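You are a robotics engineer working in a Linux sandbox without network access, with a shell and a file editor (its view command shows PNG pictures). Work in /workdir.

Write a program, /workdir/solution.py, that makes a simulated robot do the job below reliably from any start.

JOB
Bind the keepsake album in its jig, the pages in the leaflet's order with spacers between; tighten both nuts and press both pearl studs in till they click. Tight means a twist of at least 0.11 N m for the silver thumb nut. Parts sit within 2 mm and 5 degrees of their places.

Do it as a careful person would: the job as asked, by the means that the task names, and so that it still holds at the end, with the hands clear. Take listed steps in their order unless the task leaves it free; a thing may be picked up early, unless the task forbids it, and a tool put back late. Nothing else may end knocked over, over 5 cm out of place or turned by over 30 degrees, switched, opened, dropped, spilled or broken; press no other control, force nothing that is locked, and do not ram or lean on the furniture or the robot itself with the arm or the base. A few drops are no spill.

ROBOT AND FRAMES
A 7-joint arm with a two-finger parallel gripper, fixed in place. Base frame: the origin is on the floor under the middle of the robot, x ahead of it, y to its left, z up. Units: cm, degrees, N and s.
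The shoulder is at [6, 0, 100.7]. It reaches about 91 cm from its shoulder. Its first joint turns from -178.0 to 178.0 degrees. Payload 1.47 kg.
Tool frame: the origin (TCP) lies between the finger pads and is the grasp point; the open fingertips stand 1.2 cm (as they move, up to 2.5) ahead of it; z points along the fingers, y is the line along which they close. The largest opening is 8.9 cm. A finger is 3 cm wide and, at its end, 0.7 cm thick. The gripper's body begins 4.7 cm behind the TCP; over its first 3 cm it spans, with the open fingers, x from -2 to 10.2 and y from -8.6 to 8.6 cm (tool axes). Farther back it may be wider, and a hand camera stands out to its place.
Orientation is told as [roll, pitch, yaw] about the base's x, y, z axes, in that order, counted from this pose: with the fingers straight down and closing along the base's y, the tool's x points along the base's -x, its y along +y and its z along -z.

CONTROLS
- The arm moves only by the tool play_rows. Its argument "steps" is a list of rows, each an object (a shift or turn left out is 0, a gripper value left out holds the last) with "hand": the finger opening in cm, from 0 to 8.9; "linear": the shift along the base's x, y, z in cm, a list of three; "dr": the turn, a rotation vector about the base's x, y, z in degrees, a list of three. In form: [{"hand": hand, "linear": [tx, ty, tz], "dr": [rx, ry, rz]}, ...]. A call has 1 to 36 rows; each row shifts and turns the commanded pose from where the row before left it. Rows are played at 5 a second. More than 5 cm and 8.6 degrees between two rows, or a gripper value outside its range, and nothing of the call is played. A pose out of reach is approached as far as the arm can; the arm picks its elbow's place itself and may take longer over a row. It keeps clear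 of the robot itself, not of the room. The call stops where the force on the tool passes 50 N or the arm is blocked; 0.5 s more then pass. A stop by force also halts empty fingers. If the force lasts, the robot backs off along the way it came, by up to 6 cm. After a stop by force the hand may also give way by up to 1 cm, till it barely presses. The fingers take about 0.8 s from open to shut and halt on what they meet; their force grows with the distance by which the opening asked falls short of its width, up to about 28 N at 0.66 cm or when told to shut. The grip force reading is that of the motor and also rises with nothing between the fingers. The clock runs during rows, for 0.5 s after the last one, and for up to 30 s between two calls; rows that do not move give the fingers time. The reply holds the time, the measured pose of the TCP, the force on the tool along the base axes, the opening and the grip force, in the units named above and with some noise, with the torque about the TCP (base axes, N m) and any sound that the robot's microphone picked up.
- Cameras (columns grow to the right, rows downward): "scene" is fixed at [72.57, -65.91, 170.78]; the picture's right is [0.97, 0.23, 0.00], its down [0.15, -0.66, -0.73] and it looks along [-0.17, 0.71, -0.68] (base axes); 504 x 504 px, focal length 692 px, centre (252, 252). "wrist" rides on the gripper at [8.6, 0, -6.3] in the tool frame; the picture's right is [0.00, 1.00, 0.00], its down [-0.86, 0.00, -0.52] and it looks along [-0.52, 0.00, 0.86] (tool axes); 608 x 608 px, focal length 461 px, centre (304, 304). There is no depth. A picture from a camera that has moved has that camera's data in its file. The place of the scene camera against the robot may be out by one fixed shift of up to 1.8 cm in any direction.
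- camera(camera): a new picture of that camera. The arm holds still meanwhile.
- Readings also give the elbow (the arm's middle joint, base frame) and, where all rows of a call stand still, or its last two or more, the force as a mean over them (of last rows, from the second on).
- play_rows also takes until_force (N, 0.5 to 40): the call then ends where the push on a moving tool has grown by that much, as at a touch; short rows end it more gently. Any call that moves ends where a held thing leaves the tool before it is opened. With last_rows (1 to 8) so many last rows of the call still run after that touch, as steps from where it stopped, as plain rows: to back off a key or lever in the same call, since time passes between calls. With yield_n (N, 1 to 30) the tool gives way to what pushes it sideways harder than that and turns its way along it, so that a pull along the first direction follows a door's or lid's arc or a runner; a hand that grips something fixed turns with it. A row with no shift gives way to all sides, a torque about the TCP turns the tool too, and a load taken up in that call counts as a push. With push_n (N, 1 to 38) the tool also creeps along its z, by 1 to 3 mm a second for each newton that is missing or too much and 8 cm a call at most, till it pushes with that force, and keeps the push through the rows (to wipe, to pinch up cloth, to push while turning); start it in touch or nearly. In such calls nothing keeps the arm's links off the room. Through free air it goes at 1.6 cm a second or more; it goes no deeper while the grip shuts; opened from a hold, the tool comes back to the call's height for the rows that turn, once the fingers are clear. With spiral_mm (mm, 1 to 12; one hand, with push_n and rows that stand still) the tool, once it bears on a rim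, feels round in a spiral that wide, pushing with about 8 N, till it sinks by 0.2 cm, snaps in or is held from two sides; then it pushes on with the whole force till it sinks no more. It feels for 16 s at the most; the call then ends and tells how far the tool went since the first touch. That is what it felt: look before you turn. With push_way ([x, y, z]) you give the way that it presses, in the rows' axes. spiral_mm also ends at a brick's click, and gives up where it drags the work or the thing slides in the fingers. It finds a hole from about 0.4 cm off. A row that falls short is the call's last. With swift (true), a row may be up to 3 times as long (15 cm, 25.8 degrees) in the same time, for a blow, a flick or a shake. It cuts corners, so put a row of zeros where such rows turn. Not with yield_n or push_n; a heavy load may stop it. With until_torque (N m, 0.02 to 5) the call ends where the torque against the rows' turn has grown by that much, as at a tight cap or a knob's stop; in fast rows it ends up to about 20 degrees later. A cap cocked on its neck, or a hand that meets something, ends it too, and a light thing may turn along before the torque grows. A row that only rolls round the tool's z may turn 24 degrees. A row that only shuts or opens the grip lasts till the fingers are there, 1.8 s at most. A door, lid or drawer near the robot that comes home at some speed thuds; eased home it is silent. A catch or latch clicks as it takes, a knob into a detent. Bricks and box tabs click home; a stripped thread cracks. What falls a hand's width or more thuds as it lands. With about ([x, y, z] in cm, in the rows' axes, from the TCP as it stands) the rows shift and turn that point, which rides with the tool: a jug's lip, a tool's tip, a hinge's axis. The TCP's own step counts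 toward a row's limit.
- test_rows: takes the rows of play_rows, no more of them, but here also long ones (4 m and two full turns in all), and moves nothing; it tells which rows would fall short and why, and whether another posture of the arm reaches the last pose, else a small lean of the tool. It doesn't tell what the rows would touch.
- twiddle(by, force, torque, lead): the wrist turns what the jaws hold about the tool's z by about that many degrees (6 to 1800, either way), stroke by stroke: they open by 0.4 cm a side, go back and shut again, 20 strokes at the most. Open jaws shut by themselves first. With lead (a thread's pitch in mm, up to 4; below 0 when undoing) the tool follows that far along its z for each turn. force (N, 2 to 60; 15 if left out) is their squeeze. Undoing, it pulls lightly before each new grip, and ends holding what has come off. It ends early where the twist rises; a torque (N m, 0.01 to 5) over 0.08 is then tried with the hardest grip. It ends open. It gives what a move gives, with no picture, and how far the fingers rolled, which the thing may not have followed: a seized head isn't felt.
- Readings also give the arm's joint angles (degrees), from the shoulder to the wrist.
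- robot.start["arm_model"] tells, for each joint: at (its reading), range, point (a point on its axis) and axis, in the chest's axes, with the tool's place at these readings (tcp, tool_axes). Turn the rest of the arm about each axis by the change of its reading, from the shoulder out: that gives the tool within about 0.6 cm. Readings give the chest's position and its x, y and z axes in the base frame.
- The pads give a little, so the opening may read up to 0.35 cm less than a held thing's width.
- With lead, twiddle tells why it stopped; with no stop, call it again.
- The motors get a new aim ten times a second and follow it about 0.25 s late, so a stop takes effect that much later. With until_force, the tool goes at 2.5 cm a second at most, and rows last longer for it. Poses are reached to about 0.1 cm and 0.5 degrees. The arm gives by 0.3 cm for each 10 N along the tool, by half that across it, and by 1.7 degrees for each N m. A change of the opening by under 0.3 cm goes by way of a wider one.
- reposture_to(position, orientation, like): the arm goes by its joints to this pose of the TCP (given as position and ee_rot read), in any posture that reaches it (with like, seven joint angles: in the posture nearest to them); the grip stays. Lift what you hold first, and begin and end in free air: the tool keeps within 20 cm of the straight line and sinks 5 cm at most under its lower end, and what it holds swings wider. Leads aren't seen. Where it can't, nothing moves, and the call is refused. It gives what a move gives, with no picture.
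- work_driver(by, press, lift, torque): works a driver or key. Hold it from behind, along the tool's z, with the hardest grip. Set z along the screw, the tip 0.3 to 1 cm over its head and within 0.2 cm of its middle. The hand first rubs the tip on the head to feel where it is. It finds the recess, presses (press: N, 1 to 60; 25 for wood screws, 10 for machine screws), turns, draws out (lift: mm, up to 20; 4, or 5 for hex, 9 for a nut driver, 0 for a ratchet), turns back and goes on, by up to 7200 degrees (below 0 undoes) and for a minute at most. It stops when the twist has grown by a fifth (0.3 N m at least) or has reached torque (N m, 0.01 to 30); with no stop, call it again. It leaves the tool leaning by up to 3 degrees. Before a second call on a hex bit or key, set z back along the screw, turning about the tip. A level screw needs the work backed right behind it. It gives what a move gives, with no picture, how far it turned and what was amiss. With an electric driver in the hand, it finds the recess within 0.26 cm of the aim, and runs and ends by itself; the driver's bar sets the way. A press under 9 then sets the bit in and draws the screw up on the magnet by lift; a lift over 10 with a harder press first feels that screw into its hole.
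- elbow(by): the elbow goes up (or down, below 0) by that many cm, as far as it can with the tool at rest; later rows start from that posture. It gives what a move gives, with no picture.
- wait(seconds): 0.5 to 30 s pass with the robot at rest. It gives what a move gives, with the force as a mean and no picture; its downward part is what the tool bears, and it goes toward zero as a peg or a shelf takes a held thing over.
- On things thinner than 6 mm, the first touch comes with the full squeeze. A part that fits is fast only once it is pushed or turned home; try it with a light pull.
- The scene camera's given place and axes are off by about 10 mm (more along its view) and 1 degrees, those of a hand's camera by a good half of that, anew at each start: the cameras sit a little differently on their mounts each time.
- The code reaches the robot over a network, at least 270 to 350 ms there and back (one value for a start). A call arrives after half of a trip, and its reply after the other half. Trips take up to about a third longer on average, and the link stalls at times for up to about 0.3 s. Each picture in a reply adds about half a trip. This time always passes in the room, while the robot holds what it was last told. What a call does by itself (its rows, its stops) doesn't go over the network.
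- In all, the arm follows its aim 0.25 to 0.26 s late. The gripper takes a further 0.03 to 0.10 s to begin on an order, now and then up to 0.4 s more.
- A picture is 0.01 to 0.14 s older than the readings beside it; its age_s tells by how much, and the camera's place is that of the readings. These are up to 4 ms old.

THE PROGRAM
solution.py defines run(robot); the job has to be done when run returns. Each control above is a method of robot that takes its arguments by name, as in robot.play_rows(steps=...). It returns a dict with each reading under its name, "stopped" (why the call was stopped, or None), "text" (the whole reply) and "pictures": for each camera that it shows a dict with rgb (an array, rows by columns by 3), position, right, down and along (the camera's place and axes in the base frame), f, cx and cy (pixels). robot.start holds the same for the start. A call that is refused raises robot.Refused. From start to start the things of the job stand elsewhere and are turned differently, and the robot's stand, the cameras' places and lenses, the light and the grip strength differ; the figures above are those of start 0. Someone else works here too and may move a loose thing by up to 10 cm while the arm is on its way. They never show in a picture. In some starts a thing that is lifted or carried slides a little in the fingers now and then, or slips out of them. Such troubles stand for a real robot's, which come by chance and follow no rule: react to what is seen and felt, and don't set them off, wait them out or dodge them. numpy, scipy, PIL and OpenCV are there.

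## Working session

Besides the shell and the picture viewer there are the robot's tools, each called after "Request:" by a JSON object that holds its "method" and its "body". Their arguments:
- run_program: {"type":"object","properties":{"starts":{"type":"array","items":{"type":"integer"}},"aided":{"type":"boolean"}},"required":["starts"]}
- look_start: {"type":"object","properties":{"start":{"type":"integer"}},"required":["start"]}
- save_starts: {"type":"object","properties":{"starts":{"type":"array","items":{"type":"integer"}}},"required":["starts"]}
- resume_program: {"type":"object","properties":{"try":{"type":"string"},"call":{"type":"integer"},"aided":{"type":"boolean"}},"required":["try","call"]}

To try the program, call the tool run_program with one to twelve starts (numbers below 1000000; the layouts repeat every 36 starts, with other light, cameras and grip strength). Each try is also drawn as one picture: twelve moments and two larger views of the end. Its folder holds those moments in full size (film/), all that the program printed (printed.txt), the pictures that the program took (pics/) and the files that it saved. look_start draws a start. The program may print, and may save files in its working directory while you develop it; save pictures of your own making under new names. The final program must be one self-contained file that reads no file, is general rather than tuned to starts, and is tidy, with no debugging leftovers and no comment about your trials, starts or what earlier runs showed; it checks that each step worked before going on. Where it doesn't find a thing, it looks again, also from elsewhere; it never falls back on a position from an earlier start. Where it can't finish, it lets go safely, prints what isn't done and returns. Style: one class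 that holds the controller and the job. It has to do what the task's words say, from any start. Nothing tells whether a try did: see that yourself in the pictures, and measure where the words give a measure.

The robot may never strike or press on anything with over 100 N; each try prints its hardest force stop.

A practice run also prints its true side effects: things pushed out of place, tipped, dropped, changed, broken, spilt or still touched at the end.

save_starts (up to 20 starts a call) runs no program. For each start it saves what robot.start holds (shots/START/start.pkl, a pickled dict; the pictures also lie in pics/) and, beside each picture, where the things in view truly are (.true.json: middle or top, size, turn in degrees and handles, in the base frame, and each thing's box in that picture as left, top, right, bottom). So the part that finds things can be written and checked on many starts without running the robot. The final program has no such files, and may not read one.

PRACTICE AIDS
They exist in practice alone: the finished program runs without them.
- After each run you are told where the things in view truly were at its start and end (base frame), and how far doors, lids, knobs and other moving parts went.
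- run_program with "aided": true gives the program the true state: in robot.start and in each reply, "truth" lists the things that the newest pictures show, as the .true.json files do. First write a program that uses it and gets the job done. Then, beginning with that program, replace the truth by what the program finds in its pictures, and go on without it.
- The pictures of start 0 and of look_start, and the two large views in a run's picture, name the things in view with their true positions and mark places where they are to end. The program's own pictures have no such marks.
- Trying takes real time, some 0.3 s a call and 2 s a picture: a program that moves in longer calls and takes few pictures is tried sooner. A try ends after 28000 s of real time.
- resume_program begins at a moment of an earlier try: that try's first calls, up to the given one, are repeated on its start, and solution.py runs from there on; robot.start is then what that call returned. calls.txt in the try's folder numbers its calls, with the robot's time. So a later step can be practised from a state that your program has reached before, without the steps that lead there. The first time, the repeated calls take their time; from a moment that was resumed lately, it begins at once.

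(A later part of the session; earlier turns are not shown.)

```bash
cd /workdir; cat src/60_job.py src/70_run.py; cat build.sh; cat whole.py; cat dev.py
```

```text
    # ---------------------------------------------------------------- the stack

    def release_height(self, seat, grip, kind):
        """How far over its seat a plate must be let go for the fingers to stay clear, or None."""
        if abs(grip[1, 2]) > 0.12:
            return None
        obstacles = self.obstacles()
        for height in np.arange(0.05, min(0.9, self.table + POST_TOP - seat[2, 3] - 0.25), 0.05):
            tool = moved(seat @ np.linalg.inv(grip), height * Z)
            if not (self.reaches(tool) and self.reaches(moved(tool, 6 * Z), 0.3)):
                return None
            if gap(self.hand_boxes(tool, kind.width + 0.7) + self.finger_boxes(tool, kind.width), obstacles) > 0.1:
                return height
        return None

    def thread_plate(self, seat):
        """Lowers the held plate over the posts and lets it go just over its seat; tells whether it did."""
        part = self.held
        entry = moved(seat, (self.table + POST_TOP + part.kind.size[2] - seat[2, 3]) * Z)
        for aside in ((0, 0), (0, 0), (0.15, 0), (-0.15, 0), (0, 0.15), (0, -0.15)):
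            above = moved(entry @ np.linalg.inv(part.grip), 1.6 * Z)
            if not (self.travel(above) and self.holding() and self.measure_grip()):
                return False
            height = self.release_height(seat, part.grip, part.kind)
            if height is None:
                return False
            if not self.ease_to(entry @ shift(*aside) @ np.linalg.inv(part.grip), (1.0, 0.6, 0.25, -0.5), 8):
                tool = moved(seat @ np.linalg.inv(part.grip), height * Z)
                self.ease_to(tool, np.linspace(self.tool[2, 3] - tool[2, 3], 0, 3)[1:], 8)
                if self.holding():
                    self.let_go()
                return True
            self.play([moved(self.aim, 1.8 * Z)], step=0.6)
            if not self.holding():
                return False
        return False

    def on_posts(self, kind, seat):
        """The pose of a plate that has the posts through it, at its seat or hanging over it, or None."""
        stiffness = (2 if kind is SPACER else 0.1, 0.1, 0, 0, 0, 0)
        for pixel in ((0, -170), (90, -60)):
            view, fits = self.look_at(seat[:3, 3], 20, pixel=pixel), []
            for height in np.arange(0, self.table + POST_TOP + 0.4 - seat[2, 3], 0.8) if view else ():
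                guess = moved(seat, height * Z)
                if length(self.face_colour(view, kind, guess)[:2] - kind.colour) < 0.22:
                    frame, share = self.fit([view], kind, guess, (0.5, 0.3, 0.15), stiffness)
                    if share > 0.55 and self.threaded(kind, frame) and frame[2, 3] > seat[2, 3] - 0.35:
                        fits.append((share, frame))
                        if share > 0.85:
                            break
            if fits:
                return max(fits, key=lambda fit: fit[0])[1]
        return None

    def press_down(self, top):
        """Pushes whatever hangs on the posts down to that height, with a fingertip outside each post."""
        tool = pose(self.tool_axes(bearing(self.album[:3, 0]) - 90),
                    carry(self.album, (0, POST_Y + 0.7, top + self.fingertip(8.4))))
        above = moved(tool, (POST_TOP + 1 - top) * Z)
        if self.travel(above, 8.4):
            self.ease_to(tool, np.linspace(POST_TOP + 0.6 - top, 0.05, 4), 6)
            self.play([above], step=1.5)

    def bite(self, kind, grip):
        """How far the fingertips reach down past the face of a plate that is held so."""
        tips = lattice((-FINGER_HALF_WIDTH, FINGER_HALF_WIDTH), (0,), (self.fingertip(kind.width),))
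        return -local(grip, tips)[:, 2].min()

    def stack(self, kind, top):
        """Puts the next plate on the posts, with its upper face at that height."""
        def seat():
            return self.album @ shift(0, POST_Y if kind is SPACER else 0, top)

        def suits(grip):
            return self.bite(kind, grip) > SHALLOW and self.release_height(seat(), grip, kind) is not None

        for _ in range(5):
            part = self.fetch(kind, suits)
            self.thread_plate(seat())
            if self.holding() and self.put_down():
                continue
            for attempt in range(5):
                frame = self.on_posts(kind, seat())
                if frame is None:
                    break
                if frame[2, 3] < self.table + top + 0.3 and angle(frame[:3, 2], Z) < 4:
                    if kind is not SPACER:
                        self.note_album(frame)
                    part.frame, part.done = seat(), True
                    return
                if attempt and frame[2, 3] < self.table + top + 0.7:
                    downhill = frame[:3, 2] * (1, 1, 0) - 0.02 * self.album[:3, 1]
                    self.shift_album(carry(self.album, (-POST_X, POST_Y, POST_TOP + 0.1)), downhill)
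                else:
                    self.press_down(top)
            if frame is not None and frame[2, 3] < self.table + POST_TOP - 0.7:
                raise Unfinished(f"a {kind.name} does not lie flat on the stack")
        raise Unfinished(f"a {kind.name} would not go onto the posts")

    # ---------------------------------------------------------------- nuts and studs

    def upright_tool(self, kind, grip, seat, spare):
        """The tool pose that holds a round part upright at its seat, with room to open, or None."""
        obstacles, up = self.obstacles(), grip[:3, 2]
        lean = bearing(np.array([-up[2], up[0]]))
        for side in (-90, 0, -180, -60, -120, -30, -150, 30, -210, 90) if abs(up[1]) < 0.3 and -30 < lean < 65 else ():
            axes = self.tool_axes(bearing(self.album[:3, 0]) + side, lean)
            tool = pose(axes, seat - axes @ grip[:3, 3])
            hand = self.hand_boxes(tool, kind.width + 0.85)
            if (self.reaches(tool) and self.reaches(moved(tool, 4 * Z)) and gap(hand[6:], obstacles) > 0.4
                    and gap(hand[:6] + self.finger_boxes(tool, kind.width), obstacles) > spare):
                return tool
        return None

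    def view_album(self):
        """Two close views of the front cover on the stack, which also tell its pose."""
        cover = self.placed(COVER)[0]
        views = [self.look_at(cover.frame[:3, 3], 18, pixel=(aside, -60)) for aside in (-130, 130)]
        if not all(views):
            raise Unfinished("the album could not be looked at")
        for view, part in product(views, self.placed(NUT) + self.placed(STUD)):
            self.blank(view, view.clear, box(part.frame, *part.kind.spans))
        frame, share = self.fit(views, COVER, cover.frame, (0.5, 0.3, 0.15))
        if share < 0.5:
            frame, share = self.fit(views, plate(COVER.name, COVER.colour, COVER.size), cover.frame, (0.5, 0.3, 0.15))
        if share < 0.5:
            raise Unfinished("the front cover is not in its place")
        cover.frame = frame
        self.note_album(frame)
        return views, frame

    def lifts_album(self):
        """Raises the held part a little, and goes back down if the album comes along with it."""
        low, before = self.tool, self.snap()
        self.play([moved(self.aim, 0.32 * Z)], step=0.2, rest=2)
        after = self.snap()
        points = carry(self.placed(COVER)[0].frame, lattice(np.arange(-5.6, 5.7, 0.1), np.arange(-2.7, 2.8, 0.1), (0,)))
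        points = points[self.shown(before, points) & self.shown(after, points)]
        with_hand, with_table = (abs(self.sample(view, after.rgb, points) - self.sample(before, before.rgb, points)).mean()
                                 for view in (before, after))
        if with_hand < with_table:
            self.ease_to(low, (0,), 3)
        return with_hand < with_table

    def insert(self, kind, mouth, depth):
        """Fetches a round part and touches down with it around a point until its foot sinks in there.

        The first touch is beside the point: it tells how far from the camera the part is held.
        Returns the part, let go there, or None.
        """
        def seated(grip, spare=-0.1):
            return self.upright_tool(kind, grip, mouth - (kind.spans[2][0] + depth) * Z, spare)

        part, clicks = self.fetch(kind, lambda grip: seated(grip, 0.22) is not None), self.clicks
        for probes in PROBES:
            tool = seated(part.grip)
            if tool is None or not (self.travel(moved(tool, 1.7 * Z)) and self.holding() and self.measure_grip()):
                break
            tool = seated(part.grip)
            if tool is None or not self.travel(moved(tool, 1.7 * Z)):
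                break
            for along, across in (BESIDE, *probes):
                aside = along * np.cross(tool[:3, 1], Z) + across * tool[:3, 1]
                self.ease_to(moved(tool, aside + depth * Z), (0.8, 0.55, 0.35, -depth - 0.4), 3)
                if not self.holding():
                    return None
                if self.clicks > clicks:
                    return self.let_go(3)
                high = self.tool[2, 3] - tool[2, 3] - depth
                if (along, across) == BESIDE:
                    ray = tool[:3, :3] @ (part.grip - self.mount)[:3, 3]
                    error = ray * np.clip(high, -0.35, 0.35) / ray[2]
                    part.grip, tool = moved(part.grip, -error @ tool[:3, :3]), moved(tool, error)
                elif high < -depth / 2:
                    return self.let_go(3)
                if self.lifts_album():
                    return self.let_go(3)
        if self.holding():
            self.put_down()
        return None

    def straddle(self, place):
        """Sets the open fingers on both sides of a post, or of the nut on it; tells whether it could."""
        tool = pose(self.tool_axes(bearing(self.album[:3, 0]) - 90), place + (self.fingertip(NUT.width) - 0.25) * Z)
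        return self.travel(moved(tool, 3 * Z), NUT.width + 1.2) and not self.ease_to(tool, (1.6, 1.0, 0))

    def leave_post(self):
        self.set_hand(NUT.width + 1.2)
        self.play([moved(self.aim, 1.0 * Z), moved(self.aim, 4 * Z)], step=1.5, rest=2)

    def tighten(self, nut):
        """Takes the nut anew along its axis and turns it until it resists; tells whether it did."""
        if not self.straddle(nut.frame[:3, 3]):
            return False
        start = self.tool
        for _ in range(4):
            reason = self.note(self.robot.twiddle(by=1800, force=15, torque=NUT_TORQUE, lead=NUT_LEAD))["stopped"]
            if reason:
                break
        nut.frame = moved(nut.frame, (self.tool[2, 3] - start[2, 3]) * Z)
        self.leave_post()
        stall = re.search(r"about ([\d.]+) N m", reason or "")
        return "torque asked" in (reason or "") or bool(stall) and float(stall[1]) > TIGHT_ENOUGH

    def shift_album(self, handle, way):
        """Draws the album a little by a post or a nut at that place, so that it drops off the jig's rim."""
        if self.straddle(handle):
            self.set_hand(0)
            self.play([moved(self.aim, 0.35 * unit(way))], step=0.1, rest=2, until_force=4)
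            self.leave_post()

    def seat_album(self):
        """Draws the bound album off the jig's rim, if one of its edges stands too high."""
        for _ in range(4):
            cover = self.view_album()[1]
            edges = lattice((-PAGE_LENGTH / 2, PAGE_LENGTH / 2), (-PAGE_WIDTH / 2, PAGE_WIDTH / 2), (0,))
            excess = carry(cover, edges)[:, 2] - self.table - np.tile((FORE_EDGE_TOP, SPINE_TOP), 2)
            if excess.max() < 0.26:
                return
            self.shift_album(carry(cover, (-POST_X, POST_Y, 0.65)), self.album[:3, :3] @ (-excess @ np.sign(edges)))
        raise Unfinished("the album does not lie flat in its jig")

    def standing_at(self, views, kind, foot, heights):
        """The nut or stud last handled, if the views show it upright over this pose at about these heights."""
        fits = [self.fit(views, kind, foot @ shift(z=height), (0.2, 0.12, 0.08), (9, 9, 9, 3, 3, 0))
                for height in heights]
        frame, share = max(fits, key=lambda fit: fit[1])
        x, y, z = local(foot, frame[:3, 3])
        if share < 0.6 or np.hypot(x, y) > (0.3 if kind is NUT else 0.2) or z > max(heights) + 0.15:
            return None
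        part = Record(kind=kind, frame=frame, doubt=np.inf, done=False, grip=None)
        self.parts = [other for other in self.parts if other.done or other.kind is not kind
                      or other.doubt < np.inf and length((other.frame - frame)[:3, 3]) > 1] + [part]
        return part

    def fasten(self, x):
        """Screws a nut down tight on the post at this x, and returns it."""
        self.take_overview()
        for attempt in range(7):
            views, cover = self.view_album()
            foot = cover @ shift(x, POST_Y)
            nut = attempt and self.standing_at(views, NUT, foot, (0.65, 0.9, 1.15, 1.4))
            if not nut:
                guess = pose(place=carry(foot, POST_PROUD * Z))
                tip, share = self.fit(views, POST, guess, (0.2, 0.12, 0.08), (9, 9, 9, 3, 3, 3))
                nut = self.insert(NUT, (tip if share > 0.6 else guess)[:3, 3], 0.4)
            if nut and self.tighten(nut):
                nut.frame, nut.done = foot @ shift(z=0.65), True
                return nut
        raise Unfinished("a nut would not go onto its post")

    def press_stud(self, x):
        """Sets a stud into the cover's hole at this x and presses it till it clicks."""
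        self.take_overview()
        clicks = self.clicks
        for attempt in range(7):
            views, cover = self.view_album()
            hole = cover @ shift(x, STUD_Y)
            stud = attempt and self.standing_at(views, STUD, hole, (0.35, 0.5)) or self.insert(STUD, hole[:3, 3], 0.3)
            if not stud:
                continue
            tool = pose(self.tool_axes(bearing(self.album[:3, 0]) - 90),
                        carry(hole, (0, -0.3, 1.1 + self.fingertip(0))))
            if self.clicks == clicks and self.travel(moved(tool, 2 * Z), 0):
                self.ease_to(tool, (1.0, 0), 4)
                for force in (10, 20, 30):
                    if self.clicks == clicks:
                        self.play([], rest=6, push_n=force)
                self.play([moved(self.tool, 3 * Z)], step=1.0)
            if self.clicks > clicks:
                stud.frame, stud.done = hole @ shift(z=0.35), True
                return
        raise Unfinished("a stud would not click in")

    # ---------------------------------------------------------------- the job

    def build_stack(self):
        """Stacks a spacer and a page in turn, in the leaflet's order, and the front cover last."""
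        self.find_jig()
        pages, top = self.read_leaflet(), BACK_COVER_TOP
        self.survey()
        for page in pages + [COVER]:
            for kind in (SPACER, page):
                top += kind.size[2] + 0.007
                self.stack(kind, top)
        self.restore_rest()

    def fasten_nuts(self):
        """Screws on both nuts, then tries them again, since each draws the stack down under the other."""
        for nut in [self.fasten(x) for x in (-POST_X, POST_X)]:
            if not any(self.tighten(nut) for _ in range(3)):
                raise Unfinished("a nut did not stay tight")

    def press_studs(self):
        for x in (-STUD_X, STUD_X):
            self.press_stud(x)

    def leave(self):
        """Sets down whatever is held, puts the page rest back and takes the hand clear."""
        if self.holding():
            self.put_down()
        if self.jig is not None:
            self.restore_rest()
            self.withdraw()

    def do_job(self):
        steps = [("stacking the album", self.build_stack), ("tightening the nuts", self.fasten_nuts),
                 ("pressing in the studs", self.press_studs), ("seating the album in its jig", self.seat_album)]
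        try:
            while steps:
                steps[0][1]()
                steps.pop(0)
            print("The album is bound.")
        except (Unfinished, self.robot.Refused) as trouble:
            print(f"Stopped, since {trouble}. Not done: {', '.join(name for name, _ in steps)}.")
        try:
            self.leave()
        except (Unfinished, self.robot.Refused) as trouble:
            print(f"The hand could not be cleared, since {trouble}.")


def run(robot):
    AlbumBinder(robot).do_job()
#!/bin/bash
cd /workdir; cat src/*.py > main.py
import sys; sys.path.insert(0,'/workdir')
from dev import *
import dev
def run(robot):
    c=Dev(robot); dev._twiddle(c); c.do_job(); print('t',c.reading['t'])
import sys, pickle, copy; sys.path.insert(0,'/workdir')
from main import *
np.set_printoptions(precision=2,suppress=True,linewidth=220)
def say(m):
    for n in ('steps.txt','log.txt'):
        with open(n,'a') as f: print(m,file=f)
class Dev(AlbumBinder):
    verbose=True
    def play(s,path,**k):
        r=super().play(path,**k); l=s.reading
        g=path[-1] if len(path) else s.tool
        with open('log.txt','a') as f: print(f"{l['t']:.0f} play",s.tool[:3,3] if s.jig is None else local(s.jig,s.tool[:3,3]),'lag',local(s.aim,s.tool[:3,3]) if not r else '',turn_between(g,s.tool).round(1),(r or '')[:40],'F',l['ft_force'],'o',l['opening'],np.round(l['joint angles']).astype(int),file=f)
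        return r
    def note(s,r,aim=None):
        if r.get('heard'): say(f"{r.get('t')} HEARD {r['heard']}")
        return super().note(r,aim)
    def snap(s):
        r=s.listen(s.robot.camera(camera='wrist')); v=s.hand_view(r['pictures']['wrist']); s.n=getattr(s,'n',0)+1; s.truth=r.get('truth',[])
        pickle.dump(dict(truth=s.truth,f=v.focal,centre=v.centre,parts=[(p.kind.name,p.frame,p.done) for p in s.parts],held=s.held and (s.held.kind.name,s.held.grip),rgb=v.rgb.astype(np.uint8),tool=v.tool,opening=s.reading['opening'],mount=s.mount,jig=s.jig,tint=s.tint,fixtures=s.fixtures),open(f'v{s.n:03d}.pkl','wb')); return v
def loadview(f):
    d=pickle.load(open(f,'rb')); b=AlbumBinder(Record(start=dict(ee_rot=[0,0,0],position=[0,0,0],opening=d['opening'],stopped=None,pictures=dict(wrist=dict(right=X,down=Y,along=Z,position=Z)))))
    b.tool=d['tool']; b.mount=d['mount']; b.jig=d['jig']; b.tint=d['tint']; b.fixtures=d.get('fixtures',{})
    if b.jig is not None: b.table=b.jig[2,3]
    b.truth=d.get('truth',[]); b.parts=[Record(kind=KINDS[n],frame=F,done=dn,doubt=0,grip=None) for n,F,dn in d.get('parts',[])]; b.d=d
    cx,cy=d.get('centre',np.array([303.5,303.5]))+0.5
    return b,b.hand_view(dict(rgb=d['rgb'],f=d.get('f',460.7),cx=cx,cy=cy))
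def sv(n,im): cv2.imwrite(f'/workdir/v/{n}.png',np.clip(im,0,255).astype(np.uint8)[:,:,::-1])
def quickstart(c):
    c.verbose=False; c.find_jig(); print('cal',c.jig[:3,3],bearing(c.jig[:3,0]),(np.linalg.inv(CAMERA_MOUNT)@c.mount)[:3,3])

def desc(F,J=None):
    if J is not None: F=np.linalg.inv(J)@F
    return f"{F[:3,3]} yaw {bearing(F[:3,0]):.1f} tilt {(F[:3,:3].T@swing(Z,F[:3,2]))[:2].round(1)}"
KINDS={k.name:k for k in list(globals().values())+PAGES if isinstance(k,Record) and hasattr(k,'name')}
def saving(c,names=('survey','stack','fasten','press_stud')):
    def wrap(name):
        base=getattr(c,name)
        def f(*a,**k):
            r=base(*a,**k)
            if name!='survey' or not a:
                c.note(c.robot.wait(seconds=0.5),c.aim); c.k=getattr(c,'k',0)+1; save(c,f's{c.k}')
            return r
        setattr(c,name,f)
    for n in names:
        if hasattr(c,n): wrap(n)
    _twiddle(c)
def _twiddle(c):
    base=c.robot.twiddle
    def f(**k):
        r=base(**k); say(f"{r['t']:.0f} twiddle {local(c.jig,r['position'])} {extra(r)[-170:]}"); return r
    c.robot.twiddle=f
def save(c,name):
    """keep the controller's state, to go on with resume_program"""
    d={k:v for k,v in vars(c).items() if k not in('robot','reading') and not callable(v)}
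    pickle.dump(d,open(name+'.state','wb')); print('SAVED',name,'t',c.reading['t'])
def restore(robot,path):
    r=robot.wait(seconds=0.5); c=Dev(Record(start=r)); c.robot=robot; d=pickle.load(open('/workdir/runs/'+path+'.state','rb')); vars(c).update(d)
    for p in c.parts: p.kind=KINDS[p.kind.name]
    c.note(r,d['aim']); return c
def extra(r):
    keys=('t:','position','ee_rot','ft_force','wrist_torque','opening','grasp_force','joint angles','elbow','chest','mean force')
    return ' | '.join(l for l in r['text'].split('\n') if not l.startswith(keys))
def tr(r,name):
    return [(t['centre'],t['yaw'],t['tilt']) for t in r.get('truth',[]) if name in t['name']]

def _wrap(name,show):
    base=getattr(AlbumBinder,name)
    def f(s,*a,**k):
        r=base(s,*a,**k)
        try: m=show(s,r,*a,**k)
        except Exception as e: m='ERR '+repr(e)
        if m is not None:
            m=f"{s.reading['t']:.0f} v{getattr(s,'n',0)} {name}: {m}"
            with open('steps.txt','a') as f: print(m,file=f)
            with open('log.txt','a') as f: print(m,file=f)
        return r
    setattr(Dev,name,f)
def gd(g): return f"{g[:3,3]} pitch {bearing(np.array([-g[2,2],g[0,2]])):.1f} roll {np.degrees(np.arcsin(g[1,2])):.1f}"
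def lean_of(T): return f"lean {angle(T[:3,2],-Z):.0f} yaw {bearing(T[:3,1])-90:.0f}"
_wrap('examine',lambda s,r,p:f"{r} {p.kind.name} {desc(p.frame,s.jig)}")
_wrap('lose',lambda s,r,p:f"{p.kind.name} was {local(s.jig,p.frame[:3,3])} now {[local(s.jig,q.frame[:3,3]).round(1).tolist() for q in s.loose(p.kind)]}")
_wrap('grip_at',lambda s,r,p,k:f"{r} {p.kind.name} {desc(p.frame,s.jig)} {lean_of(k.tool)} d{k.depth:.2f} o{s.reading['opening']} {gd(p.grip) if p.grip is not None else ''}")
_wrap('see_grip',lambda s,r:f"{r} {gd(s.held.grip)} {s.dbg}")
_wrap('pick',lambda s,r,p,f=None:None if r else f"{r} {p.kind.name} {desc(p.frame,s.jig)}")
_wrap('put_down',lambda s,r:f"{local(s.jig,s.tool[:3,3])} {lean_of(s.tool)}")
_wrap('on_posts',lambda s,r,k,seat:f"{k.name} {r is not None and desc(r,seat)} {s.dbg[0]}")
_wrap('press_down',lambda s,r,t:f"{t}")
_wrap('follow',lambda s,r,p,o=None:None if r else f"FAILED path {p and len(p)} {s.reading['stopped']} {np.round(s.reading['joint angles'])}")
_wrap('ease_to',lambda s,r,g,h,t=2.5:f"stopped at {local(s.jig,s.tool[:3,3])-local(s.jig,g[:3,3])} F {s.reading['ft_force']} {s.reading['stopped'][:40]}" if r else None)
_wrap('tighten',lambda s,r,n:f"{r} {local(s.jig,s.tool[:3,3])} {extra(s.reading)[-150:]}")
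_wrap('insert',lambda s,r,k,m,d:f"{bool(r)} {k.name} mouth {local(s.jig,m)} foot {r and local(s.jig,carry(s.tool@r.grip,(0,0,k.spans[2][0])))}")
_wrap('view_album',lambda s,r:f"{desc(r[1],s.jig)}")
_wrap('lifts_album',lambda s,r:r or None)
_wrap('calibrate',lambda s,r,b:f"{r} {desc(s.jig)} mount {local(CAMERA_MOUNT,s.mount[:3,3])} {turn_between(CAMERA_MOUNT,s.mount)}")
_wrap('read_leaflet',lambda s,r:[k.name[:-5] for k in r])
_wrap('survey',lambda s,r,*a:None if a else ' '.join(f"{p.kind.name.split()[0 if p.kind.flat else 1]}{local(s.jig,p.frame[:3,3]).round(1)}" for p in s.parts)+' '+str(list(s.fixtures)))
_wrap('slide_rest',lambda s,r,w:f"{r} {w@s.jig[:3,:3]} now {local(s.jig,s.fixtures['page rest'][0][:3,3])}")
_wrap('hook',lambda s,r,p:f"{r} {desc(p.frame,s.jig)} {lean_of(s.tool)}")
_wrap('swivel',lambda s,r,p:f"{r} {desc(p.frame,s.jig)} {lean_of(s.tool)}")
_wrap('note_rest',lambda s,r,v,k,a,rad:f"{k.name} {k.name in s.fixtures and desc(s.fixtures[k.name][0],s.jig)[:32]}")
_wrap('standing_at',lambda s,r,v,k,f,h:f"{r is not None and desc(r,f)}")
_wrap('go_home',lambda s,r:f"{np.round(s.reading['joint angles'])}")
_wrap('seat_album',lambda s,r:'done')
_wrap('drag',lambda s,r,p:f"{r} {desc(p.frame,s.jig)} {lean_of(s.tool)} end {local(s.jig,s.tool[:3,3])}")
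_wrap('route',lambda s,r,g,o=None:None if r else f"NONE to {local(s.jig,g[:3,3])} {lean_of(g)} from {local(s.jig,s.aim[:3,3])}")
_wrap('changes',lambda s,r,*a:f"{[local(s.jig,p)[:2].round(1).tolist() for p in r]}")
_wrap('shift_album',lambda s,r,h,w:f"{w@s.jig[:3,:3]} {s.reading['opening']}")
```

```bash
cd /workdir; cat lastdrop.sh; for r in 223 224 225; do echo == $r; ./lastdrop.sh 046_start$r 22 170; done
```

```text
#!/bin/bash
# lastdrop.sh RUN n
tac runs/$1/steps.txt | sed '/DROP/q' | tac | grep -v -E "see_grip: True|ease_to|twiddle" | head -${2:-14} | sed 's/  */ /g' | cut -c1-${3:-150}
== 223
704 DROP purple page 10/10 [-0.26 0.13 7.35] yaw -0.3 tilt [-0. 0.2]
722 v61 on_posts: purple page False [1. 1. 0.83 0.92 1. ]
727 v62 examine: True purple page [-0.15 -0.17 4.96] yaw -0.4 tilt [27.1 -0.1]
727 v62 pick: None purple page [-0.15 -0.17 4.96] yaw -0.4 tilt [27.1 -0.1]
727 v62 pick: None purple page [-0.15 -0.17 4.96] yaw -0.4 tilt [27.1 -0.1]
727 v62 drag: False [-0.15 -0.17 4.96] yaw -0.4 tilt [27.1 -0.1] lean 31 yaw -105 end [ 3.05 -4.24 13.16]
740 v63 lose: purple page was [-0.15 -0.17 4.96] now [[-0.1, -0.2, 4.9]]
740 v63 pick: None purple page [-0.13 -0.18 4.94] yaw -0.4 tilt [26.8 0.2]
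749 v64 examine: True purple page [-0.15 -0.21 5. ] yaw -0.4 tilt [27.4 0.1]
749 v64 pick: None purple page [-0.15 -0.21 5. ] yaw -0.4 tilt [27.4 0.1]
749 v64 pick: None purple page [-0.15 -0.21 5. ] yaw -0.4 tilt [27.4 0.1]
749 v64 drag: False [-0.15 -0.21 5. ] yaw -0.4 tilt [27.4 0.1] lean 31 yaw -165 end [-2.15 -5.14 16.58]
762 v65 lose: purple page was [-0.15 -0.21 5. ] now [[-0.1, -0.2, 5.0]]
762 v65 pick: None purple page [-0.12 -0.22 5.04] yaw -0.4 tilt [27.1 -0. ]
772 v66 examine: True purple page [-0.12 -0.2 5. ] yaw -0.5 tilt [27.3 0.1]
772 v66 pick: None purple page [-0.12 -0.2 5. ] yaw -0.5 tilt [27.3 0.1]
772 v66 pick: None purple page [-0.12 -0.2 5. ] yaw -0.5 tilt [27.3 0.1]
772 v66 drag: False [-0.12 -0.2 5. ] yaw -0.5 tilt [27.3 0.1] lean 31 yaw -165 end [-2.35 -5.04 16.73]
788 v67 lose: purple page was [-0.12 -0.2 5. ] now [[-0.1, -0.2, 5.0]]
788 v67 pick: None purple page [-0.12 -0.21 5.03] yaw -0.6 tilt [27.3 -0.2]
796 v68 examine: True purple page [-0.13 -0.2 4.99] yaw -0.5 tilt [27.3 0. ]
796 v68 pick: None purple page [-0.13 -0.2 4.99] yaw -0.5 tilt [27.3 0. ]
== 224
478 DROP blue page 7/11 [ 5.34 -2.95 6.86] yaw -0.4 tilt [-0.5 0.1]
492 v42 on_posts: blue page False [1. 1. 1. 1. 0.]
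503 v44 lose: blue page was [ 5.34 -2.92 1.5 ] now [[5.4, -4.6, 1.8]]
503 v44 examine: False blue page [ 5.34 -2.92 1.5 ] yaw -0.3 tilt [-0.4 0.1]
503 v44 pick: None blue page [ 5.41 -4.63 1.84] yaw -1.7 tilt [37.4 -0.2]
512 v45 examine: True blue page [ 5.43 -4.65 1.77] yaw -1.6 tilt [37. -0.1]
512 v45 pick: None blue page [ 5.43 -4.65 1.77] yaw -1.6 tilt [37. -0.1]
538 v46 grip_at: False blue page [ 5.47 -4.63 1.5 ] yaw -1.5 tilt [36.9 -0. ] lean 14 yaw -47 d0.20 o5.87 [3.92 0.06 1.77] pitch 13.2 roll -36.7
538 v46 pick: False blue page [ 5.47 -4.63 1.5 ] yaw -1.5 tilt [36.9 -0. ]
543 v47 examine: True blue page [ 5.42 -4.65 1.79] yaw -1.8 tilt [37.1 -0.2]
543 v47 pick: None blue page [ 5.42 -4.65 1.79] yaw -1.8 tilt [37.1 -0.2]
568 v48 grip_at: False blue page [ 5.33 -4.59 1.5 ] yaw -1.6 tilt [36.9 0.1] lean 14 yaw -47 d0.14 o5.88 [ 3.83 -0.04 1.79] pitch 13.6 roll -36.7
568 v48 pick: False blue page [ 5.33 -4.59 1.5 ] yaw -1.6 tilt [36.9 0.1]
572 v49 examine: True blue page [ 5.43 -4.66 1.78] yaw -1.8 tilt [37. -0.2]
572 v49 pick: None blue page [ 5.43 -4.66 1.78] yaw -1.8 tilt [37. -0.2]
597 v50 grip_at: False blue page [ 5.41 -4.7 1.5 ] yaw -1.8 tilt [37. -0.3] lean 38 yaw -47 d0.14 o5.92 [2.6 0.03 3.23] pitch 38.2 roll -36.8
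597 v50 pick: False blue page [ 5.41 -4.7 1.5 ] yaw -1.8 tilt [37. -0.3]
602 v51 examine: True blue page [ 5.43 -4.63 1.79] yaw -1.8 tilt [37. -0.2]
602 v51 pick: None blue page [ 5.43 -4.63 1.79] yaw -1.8 tilt [37. -0.2]
626 v52 grip_at: False blue page [ 5.39 -4.68 1.5 ] yaw -1.6 tilt [37.1 -0.1] lean 14 yaw -47 d0.14 o5.93 [ 3.86 -0. 1.78] pitch 13.6 roll -36.9
626 v52 pick: False blue page [ 5.39 -4.68 1.5 ] yaw -1.6 tilt [37.1 -0.1]
631 v53 examine: True blue page [ 5.43 -4.68 1.8 ] yaw -1.8 tilt [37. -0.1]
== 225
1544 DROP thumb nut 7/8 [ 3.8 2.3 10. ] yaw 14.7 tilt [-0.1 -0.1]
1549 v131 insert: False thumb nut mouth [3.6 2.06 5.78] foot None
1561 v133 view_album: [-0.05 0.16 5. ] yaw -0.2 tilt [-2.7 -0.6]
1561 v133 standing_at: False
1587 v137 changes: [[9.1, 9.0], [4.0, -8.5], [-18.5, -2.9]]
1587 v137 lose: thumb nut was [3.75 2.28 1.5 ] now [[-5.9, -23.0, 0.9], [-13.4, -12.5, 0.9], [9.2, 9.1, 0.9], [-18.5, -2.9, 0.9]]
1587 v137 examine: False thumb nut [3.75 2.28 1.5 ] yaw 14.7 tilt [-0.1 -0.1]
1613 v141 changes: [[9.1, 9.0], [4.1, -8.5], [-5.7, -23.2], [-13.4, -12.4], [-5.2, -20.0]]
1613 v141 lose: thumb nut was [-18.5 -2.9 0.9] now [[-5.9, -23.0, 0.9], [-13.4, -12.4, 0.9], [9.2, 9.1, 0.9]]
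1613 v141 examine: False thumb nut [-18.5 -2.9 0.9] yaw 45.1 tilt [0. 0.]
1624 v143 examine: True thumb nut [9.2 9.17 0.43] yaw -15.4 tilt [ 7.3 179.6]
1624 v143 pick: None thumb nut [9.2 9.17 0.43] yaw -15.4 tilt [ 7.3 179.6]
1624 v143 pick: None thumb nut [9.2 9.17 0.43] yaw -15.4 tilt [ 7.3 179.6]
1638 v145 changes: [[9.1, 9.0], [4.1, -8.5]]
1638 v145 lose: thumb nut was [9.2 9.17 0.43] now [[-5.9, -23.0, 0.9], [-13.4, -12.4, 0.9], [9.2, 9.2, 0.9]]
1669 v149 changes: [[9.1, 9.0], [4.0, -8.5], [-5.4, -22.8], [-13.4, -12.7]]
1669 v149 lose: thumb nut was [ -5.9 -23. 0.9] now [[-13.4, -12.4, 0.9], [9.2, 9.2, 0.9]]
1669 v149 examine: False thumb nut [ -5.9 -23. 0.9] yaw 45.1 tilt [0. 0.]
1697 v153 changes: [[9.1, 9.0], [4.1, -8.5], [-10.2, -12.7], [-13.2, -13.3], [-5.7, -22.9]]
1697 v153 lose: thumb nut was [-13.4 -12.4 0.9] now [[9.2, 9.2, 0.9], [-10.2, -12.7, 0.9], [-13.2, -13.3, 0.9]]
1697 v153 examine: False thumb nut [-13.4 -12.4 0.9] yaw 45.1 tilt [0. 0.]
1727 v157 changes: [[9.1, 9.1], [4.1, -8.5], [-5.6, -22.9]]
```

```bash
cd /workdir; cat drop4.py; cat t46.py; cat t11.py; cat t44.py; cat st.sh
```

```text
import sys; sys.path.insert(0,'/workdir')
from dev import *
import dev
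class Dropper(Dev):
    def follow(s,path,opening=None):
        part=s.held
        if (part and path and len(path)>3 and length(local(s.jig,(path[-1]@part.grip)[:3,3])[:2])<5 and len(s.falls.get(s.step,[]))<(1 if part.kind.flat else 2) and s.rng.random()<(0.3*(part.kind is not SPACER) if part.kind.flat else 0.8)):
            k=max(1,len(path)-s.rng.integers(0,6)); s.play(path[:k],rest=0)
            s.falls.setdefault(s.step,[]).append(part.kind.name)
            say(f"{s.reading['t']:.0f} DROP {part.kind.name} {k}/{len(path)} {desc(s.tool@part.grip,s.jig)}")
            s.set_hand(part.kind.width+0.8); s.set_hand(max(0,part.kind.width-1.5)); return False
        return super().follow(path,opening)
    @property
    def step(s): return sum(p.done for p in s.parts)
def run(robot):
    c=Dropper(robot); c.falls={}; c.rng=np.random.default_rng(int(robot.start['pictures']['wrist']['rgb'].sum())%100000); dev._twiddle(c)
    c.do_job(); print('t',c.reading['t'],c.step,c.falls)
from t4 import *
from dev import *
import sys
def crop(f,c=(0,0,4),r=8,size=400):
    b,v=loadview(f'runs/{f}.pkl'); c=carry(b.jig,c); p=b.project(v,c); h=int(460*r/length(v.camera[:3,3]-c))
    im=cv2.getRectSubPix(v.rgb.astype(np.uint8),(2*h,2*h),tuple(np.clip(p,0,607))); im=cv2.resize(im,(size,size)); cv2.putText(im,f[9:],(4,16),0,0.6,(255,0,0),2); return im
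if __name__=='__main__': mont([crop(f) for f in sys.argv[1:]],4)
from t4 import *
import sys
def full(run,ns,c=3,size=450):
    ims=[]
    for n in ns:
        d=pickle.load(open(f'runs/{run}/v{n:03d}.pkl','rb')); im=cv2.resize(d['rgb'],(size,size),interpolation=cv2.INTER_AREA); cv2.putText(im,str(n),(4,16),0,0.6,(255,0,0),2); ims.append(im)
    mont(ims,c)
if __name__=='__main__':
    full(sys.argv[1],[int(a) for a in sys.argv[2].split(',')],int(sys.argv[3]) if len(sys.argv)>3 else 3,int(sys.argv[4]) if len(sys.argv)>4 else 450)
from dev import *
import time,glob
def setup(f):
    b,v=loadview(f'runs/{f}.pkl'); b.aim=b.tool; b.album=b.jig; b.tabletop=np.zeros((161,241),np.uint8); b.tabletop[42:142,51:234]=1
    b.fixtures['jig']=[box(b.jig, 7.6, 4.1, (0, 0.6)), box(b.jig, 6.3, 3.4, (0, BACK_COVER_TOP)),box(b.jig, 6.3, (-3.4, 0.9), (0, 1.5))]
    return b,v
if __name__=='__main__':
  for f in ('041_start209/v068','041_start212/v058','041_start213/v028','041_start213/v031','041_start215/'+sorted(glob.glob('runs/041_start215/v*.pkl'))[-2][-8:-4]):
    b,v=setup(f); p=min([p for p in b.parts if not p.done and p.kind.flat],key=b.from_jig)
    if p.frame[2,3]<b.table+0.5 and p.kind is SPACER: p.frame=pose(turn(Z*bearing(p.frame[:3,0])),(*p.frame[:2,3],b.table+0.4))
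    t=time.time(); k=b.choose_pinch(p); print(f,p.kind.name,desc(p.frame,b.jig),'pinch',k and (lean_of(k.tool),k.depth,local(b.jig,k.tool[:3,3])),round(time.time()-t,1))
    def tv(g,o): print('   drag from',local(b.jig,carry(g,(0,0,2.45)))-3*Z,lean_of(g),o); return True
    b.travel=tv; b.ease_to=lambda *a:0; b.play=lambda path,**k: 'push_n' in k and print('   way',(path[0]-b.aim)[:3,3]@b.jig[:3,:3])
    t=time.time(); print('  ',b.drag(p),round(time.time()-t,1))
#!/bin/bash
# st.sh RUN from-pattern count
grep -v -E "see_grip: True|ease_to" runs/$1/steps.txt | grep -A${3:-20} -m1 -E "$2" | sed 's/  */ /g' | cut -c1-${4:-160}
```

```bash
cd /workdir; ./build.sh; cp whole.py solution.py; rm -rf runs/03[7-9]* runs/040*
```

```text
(no output)
```

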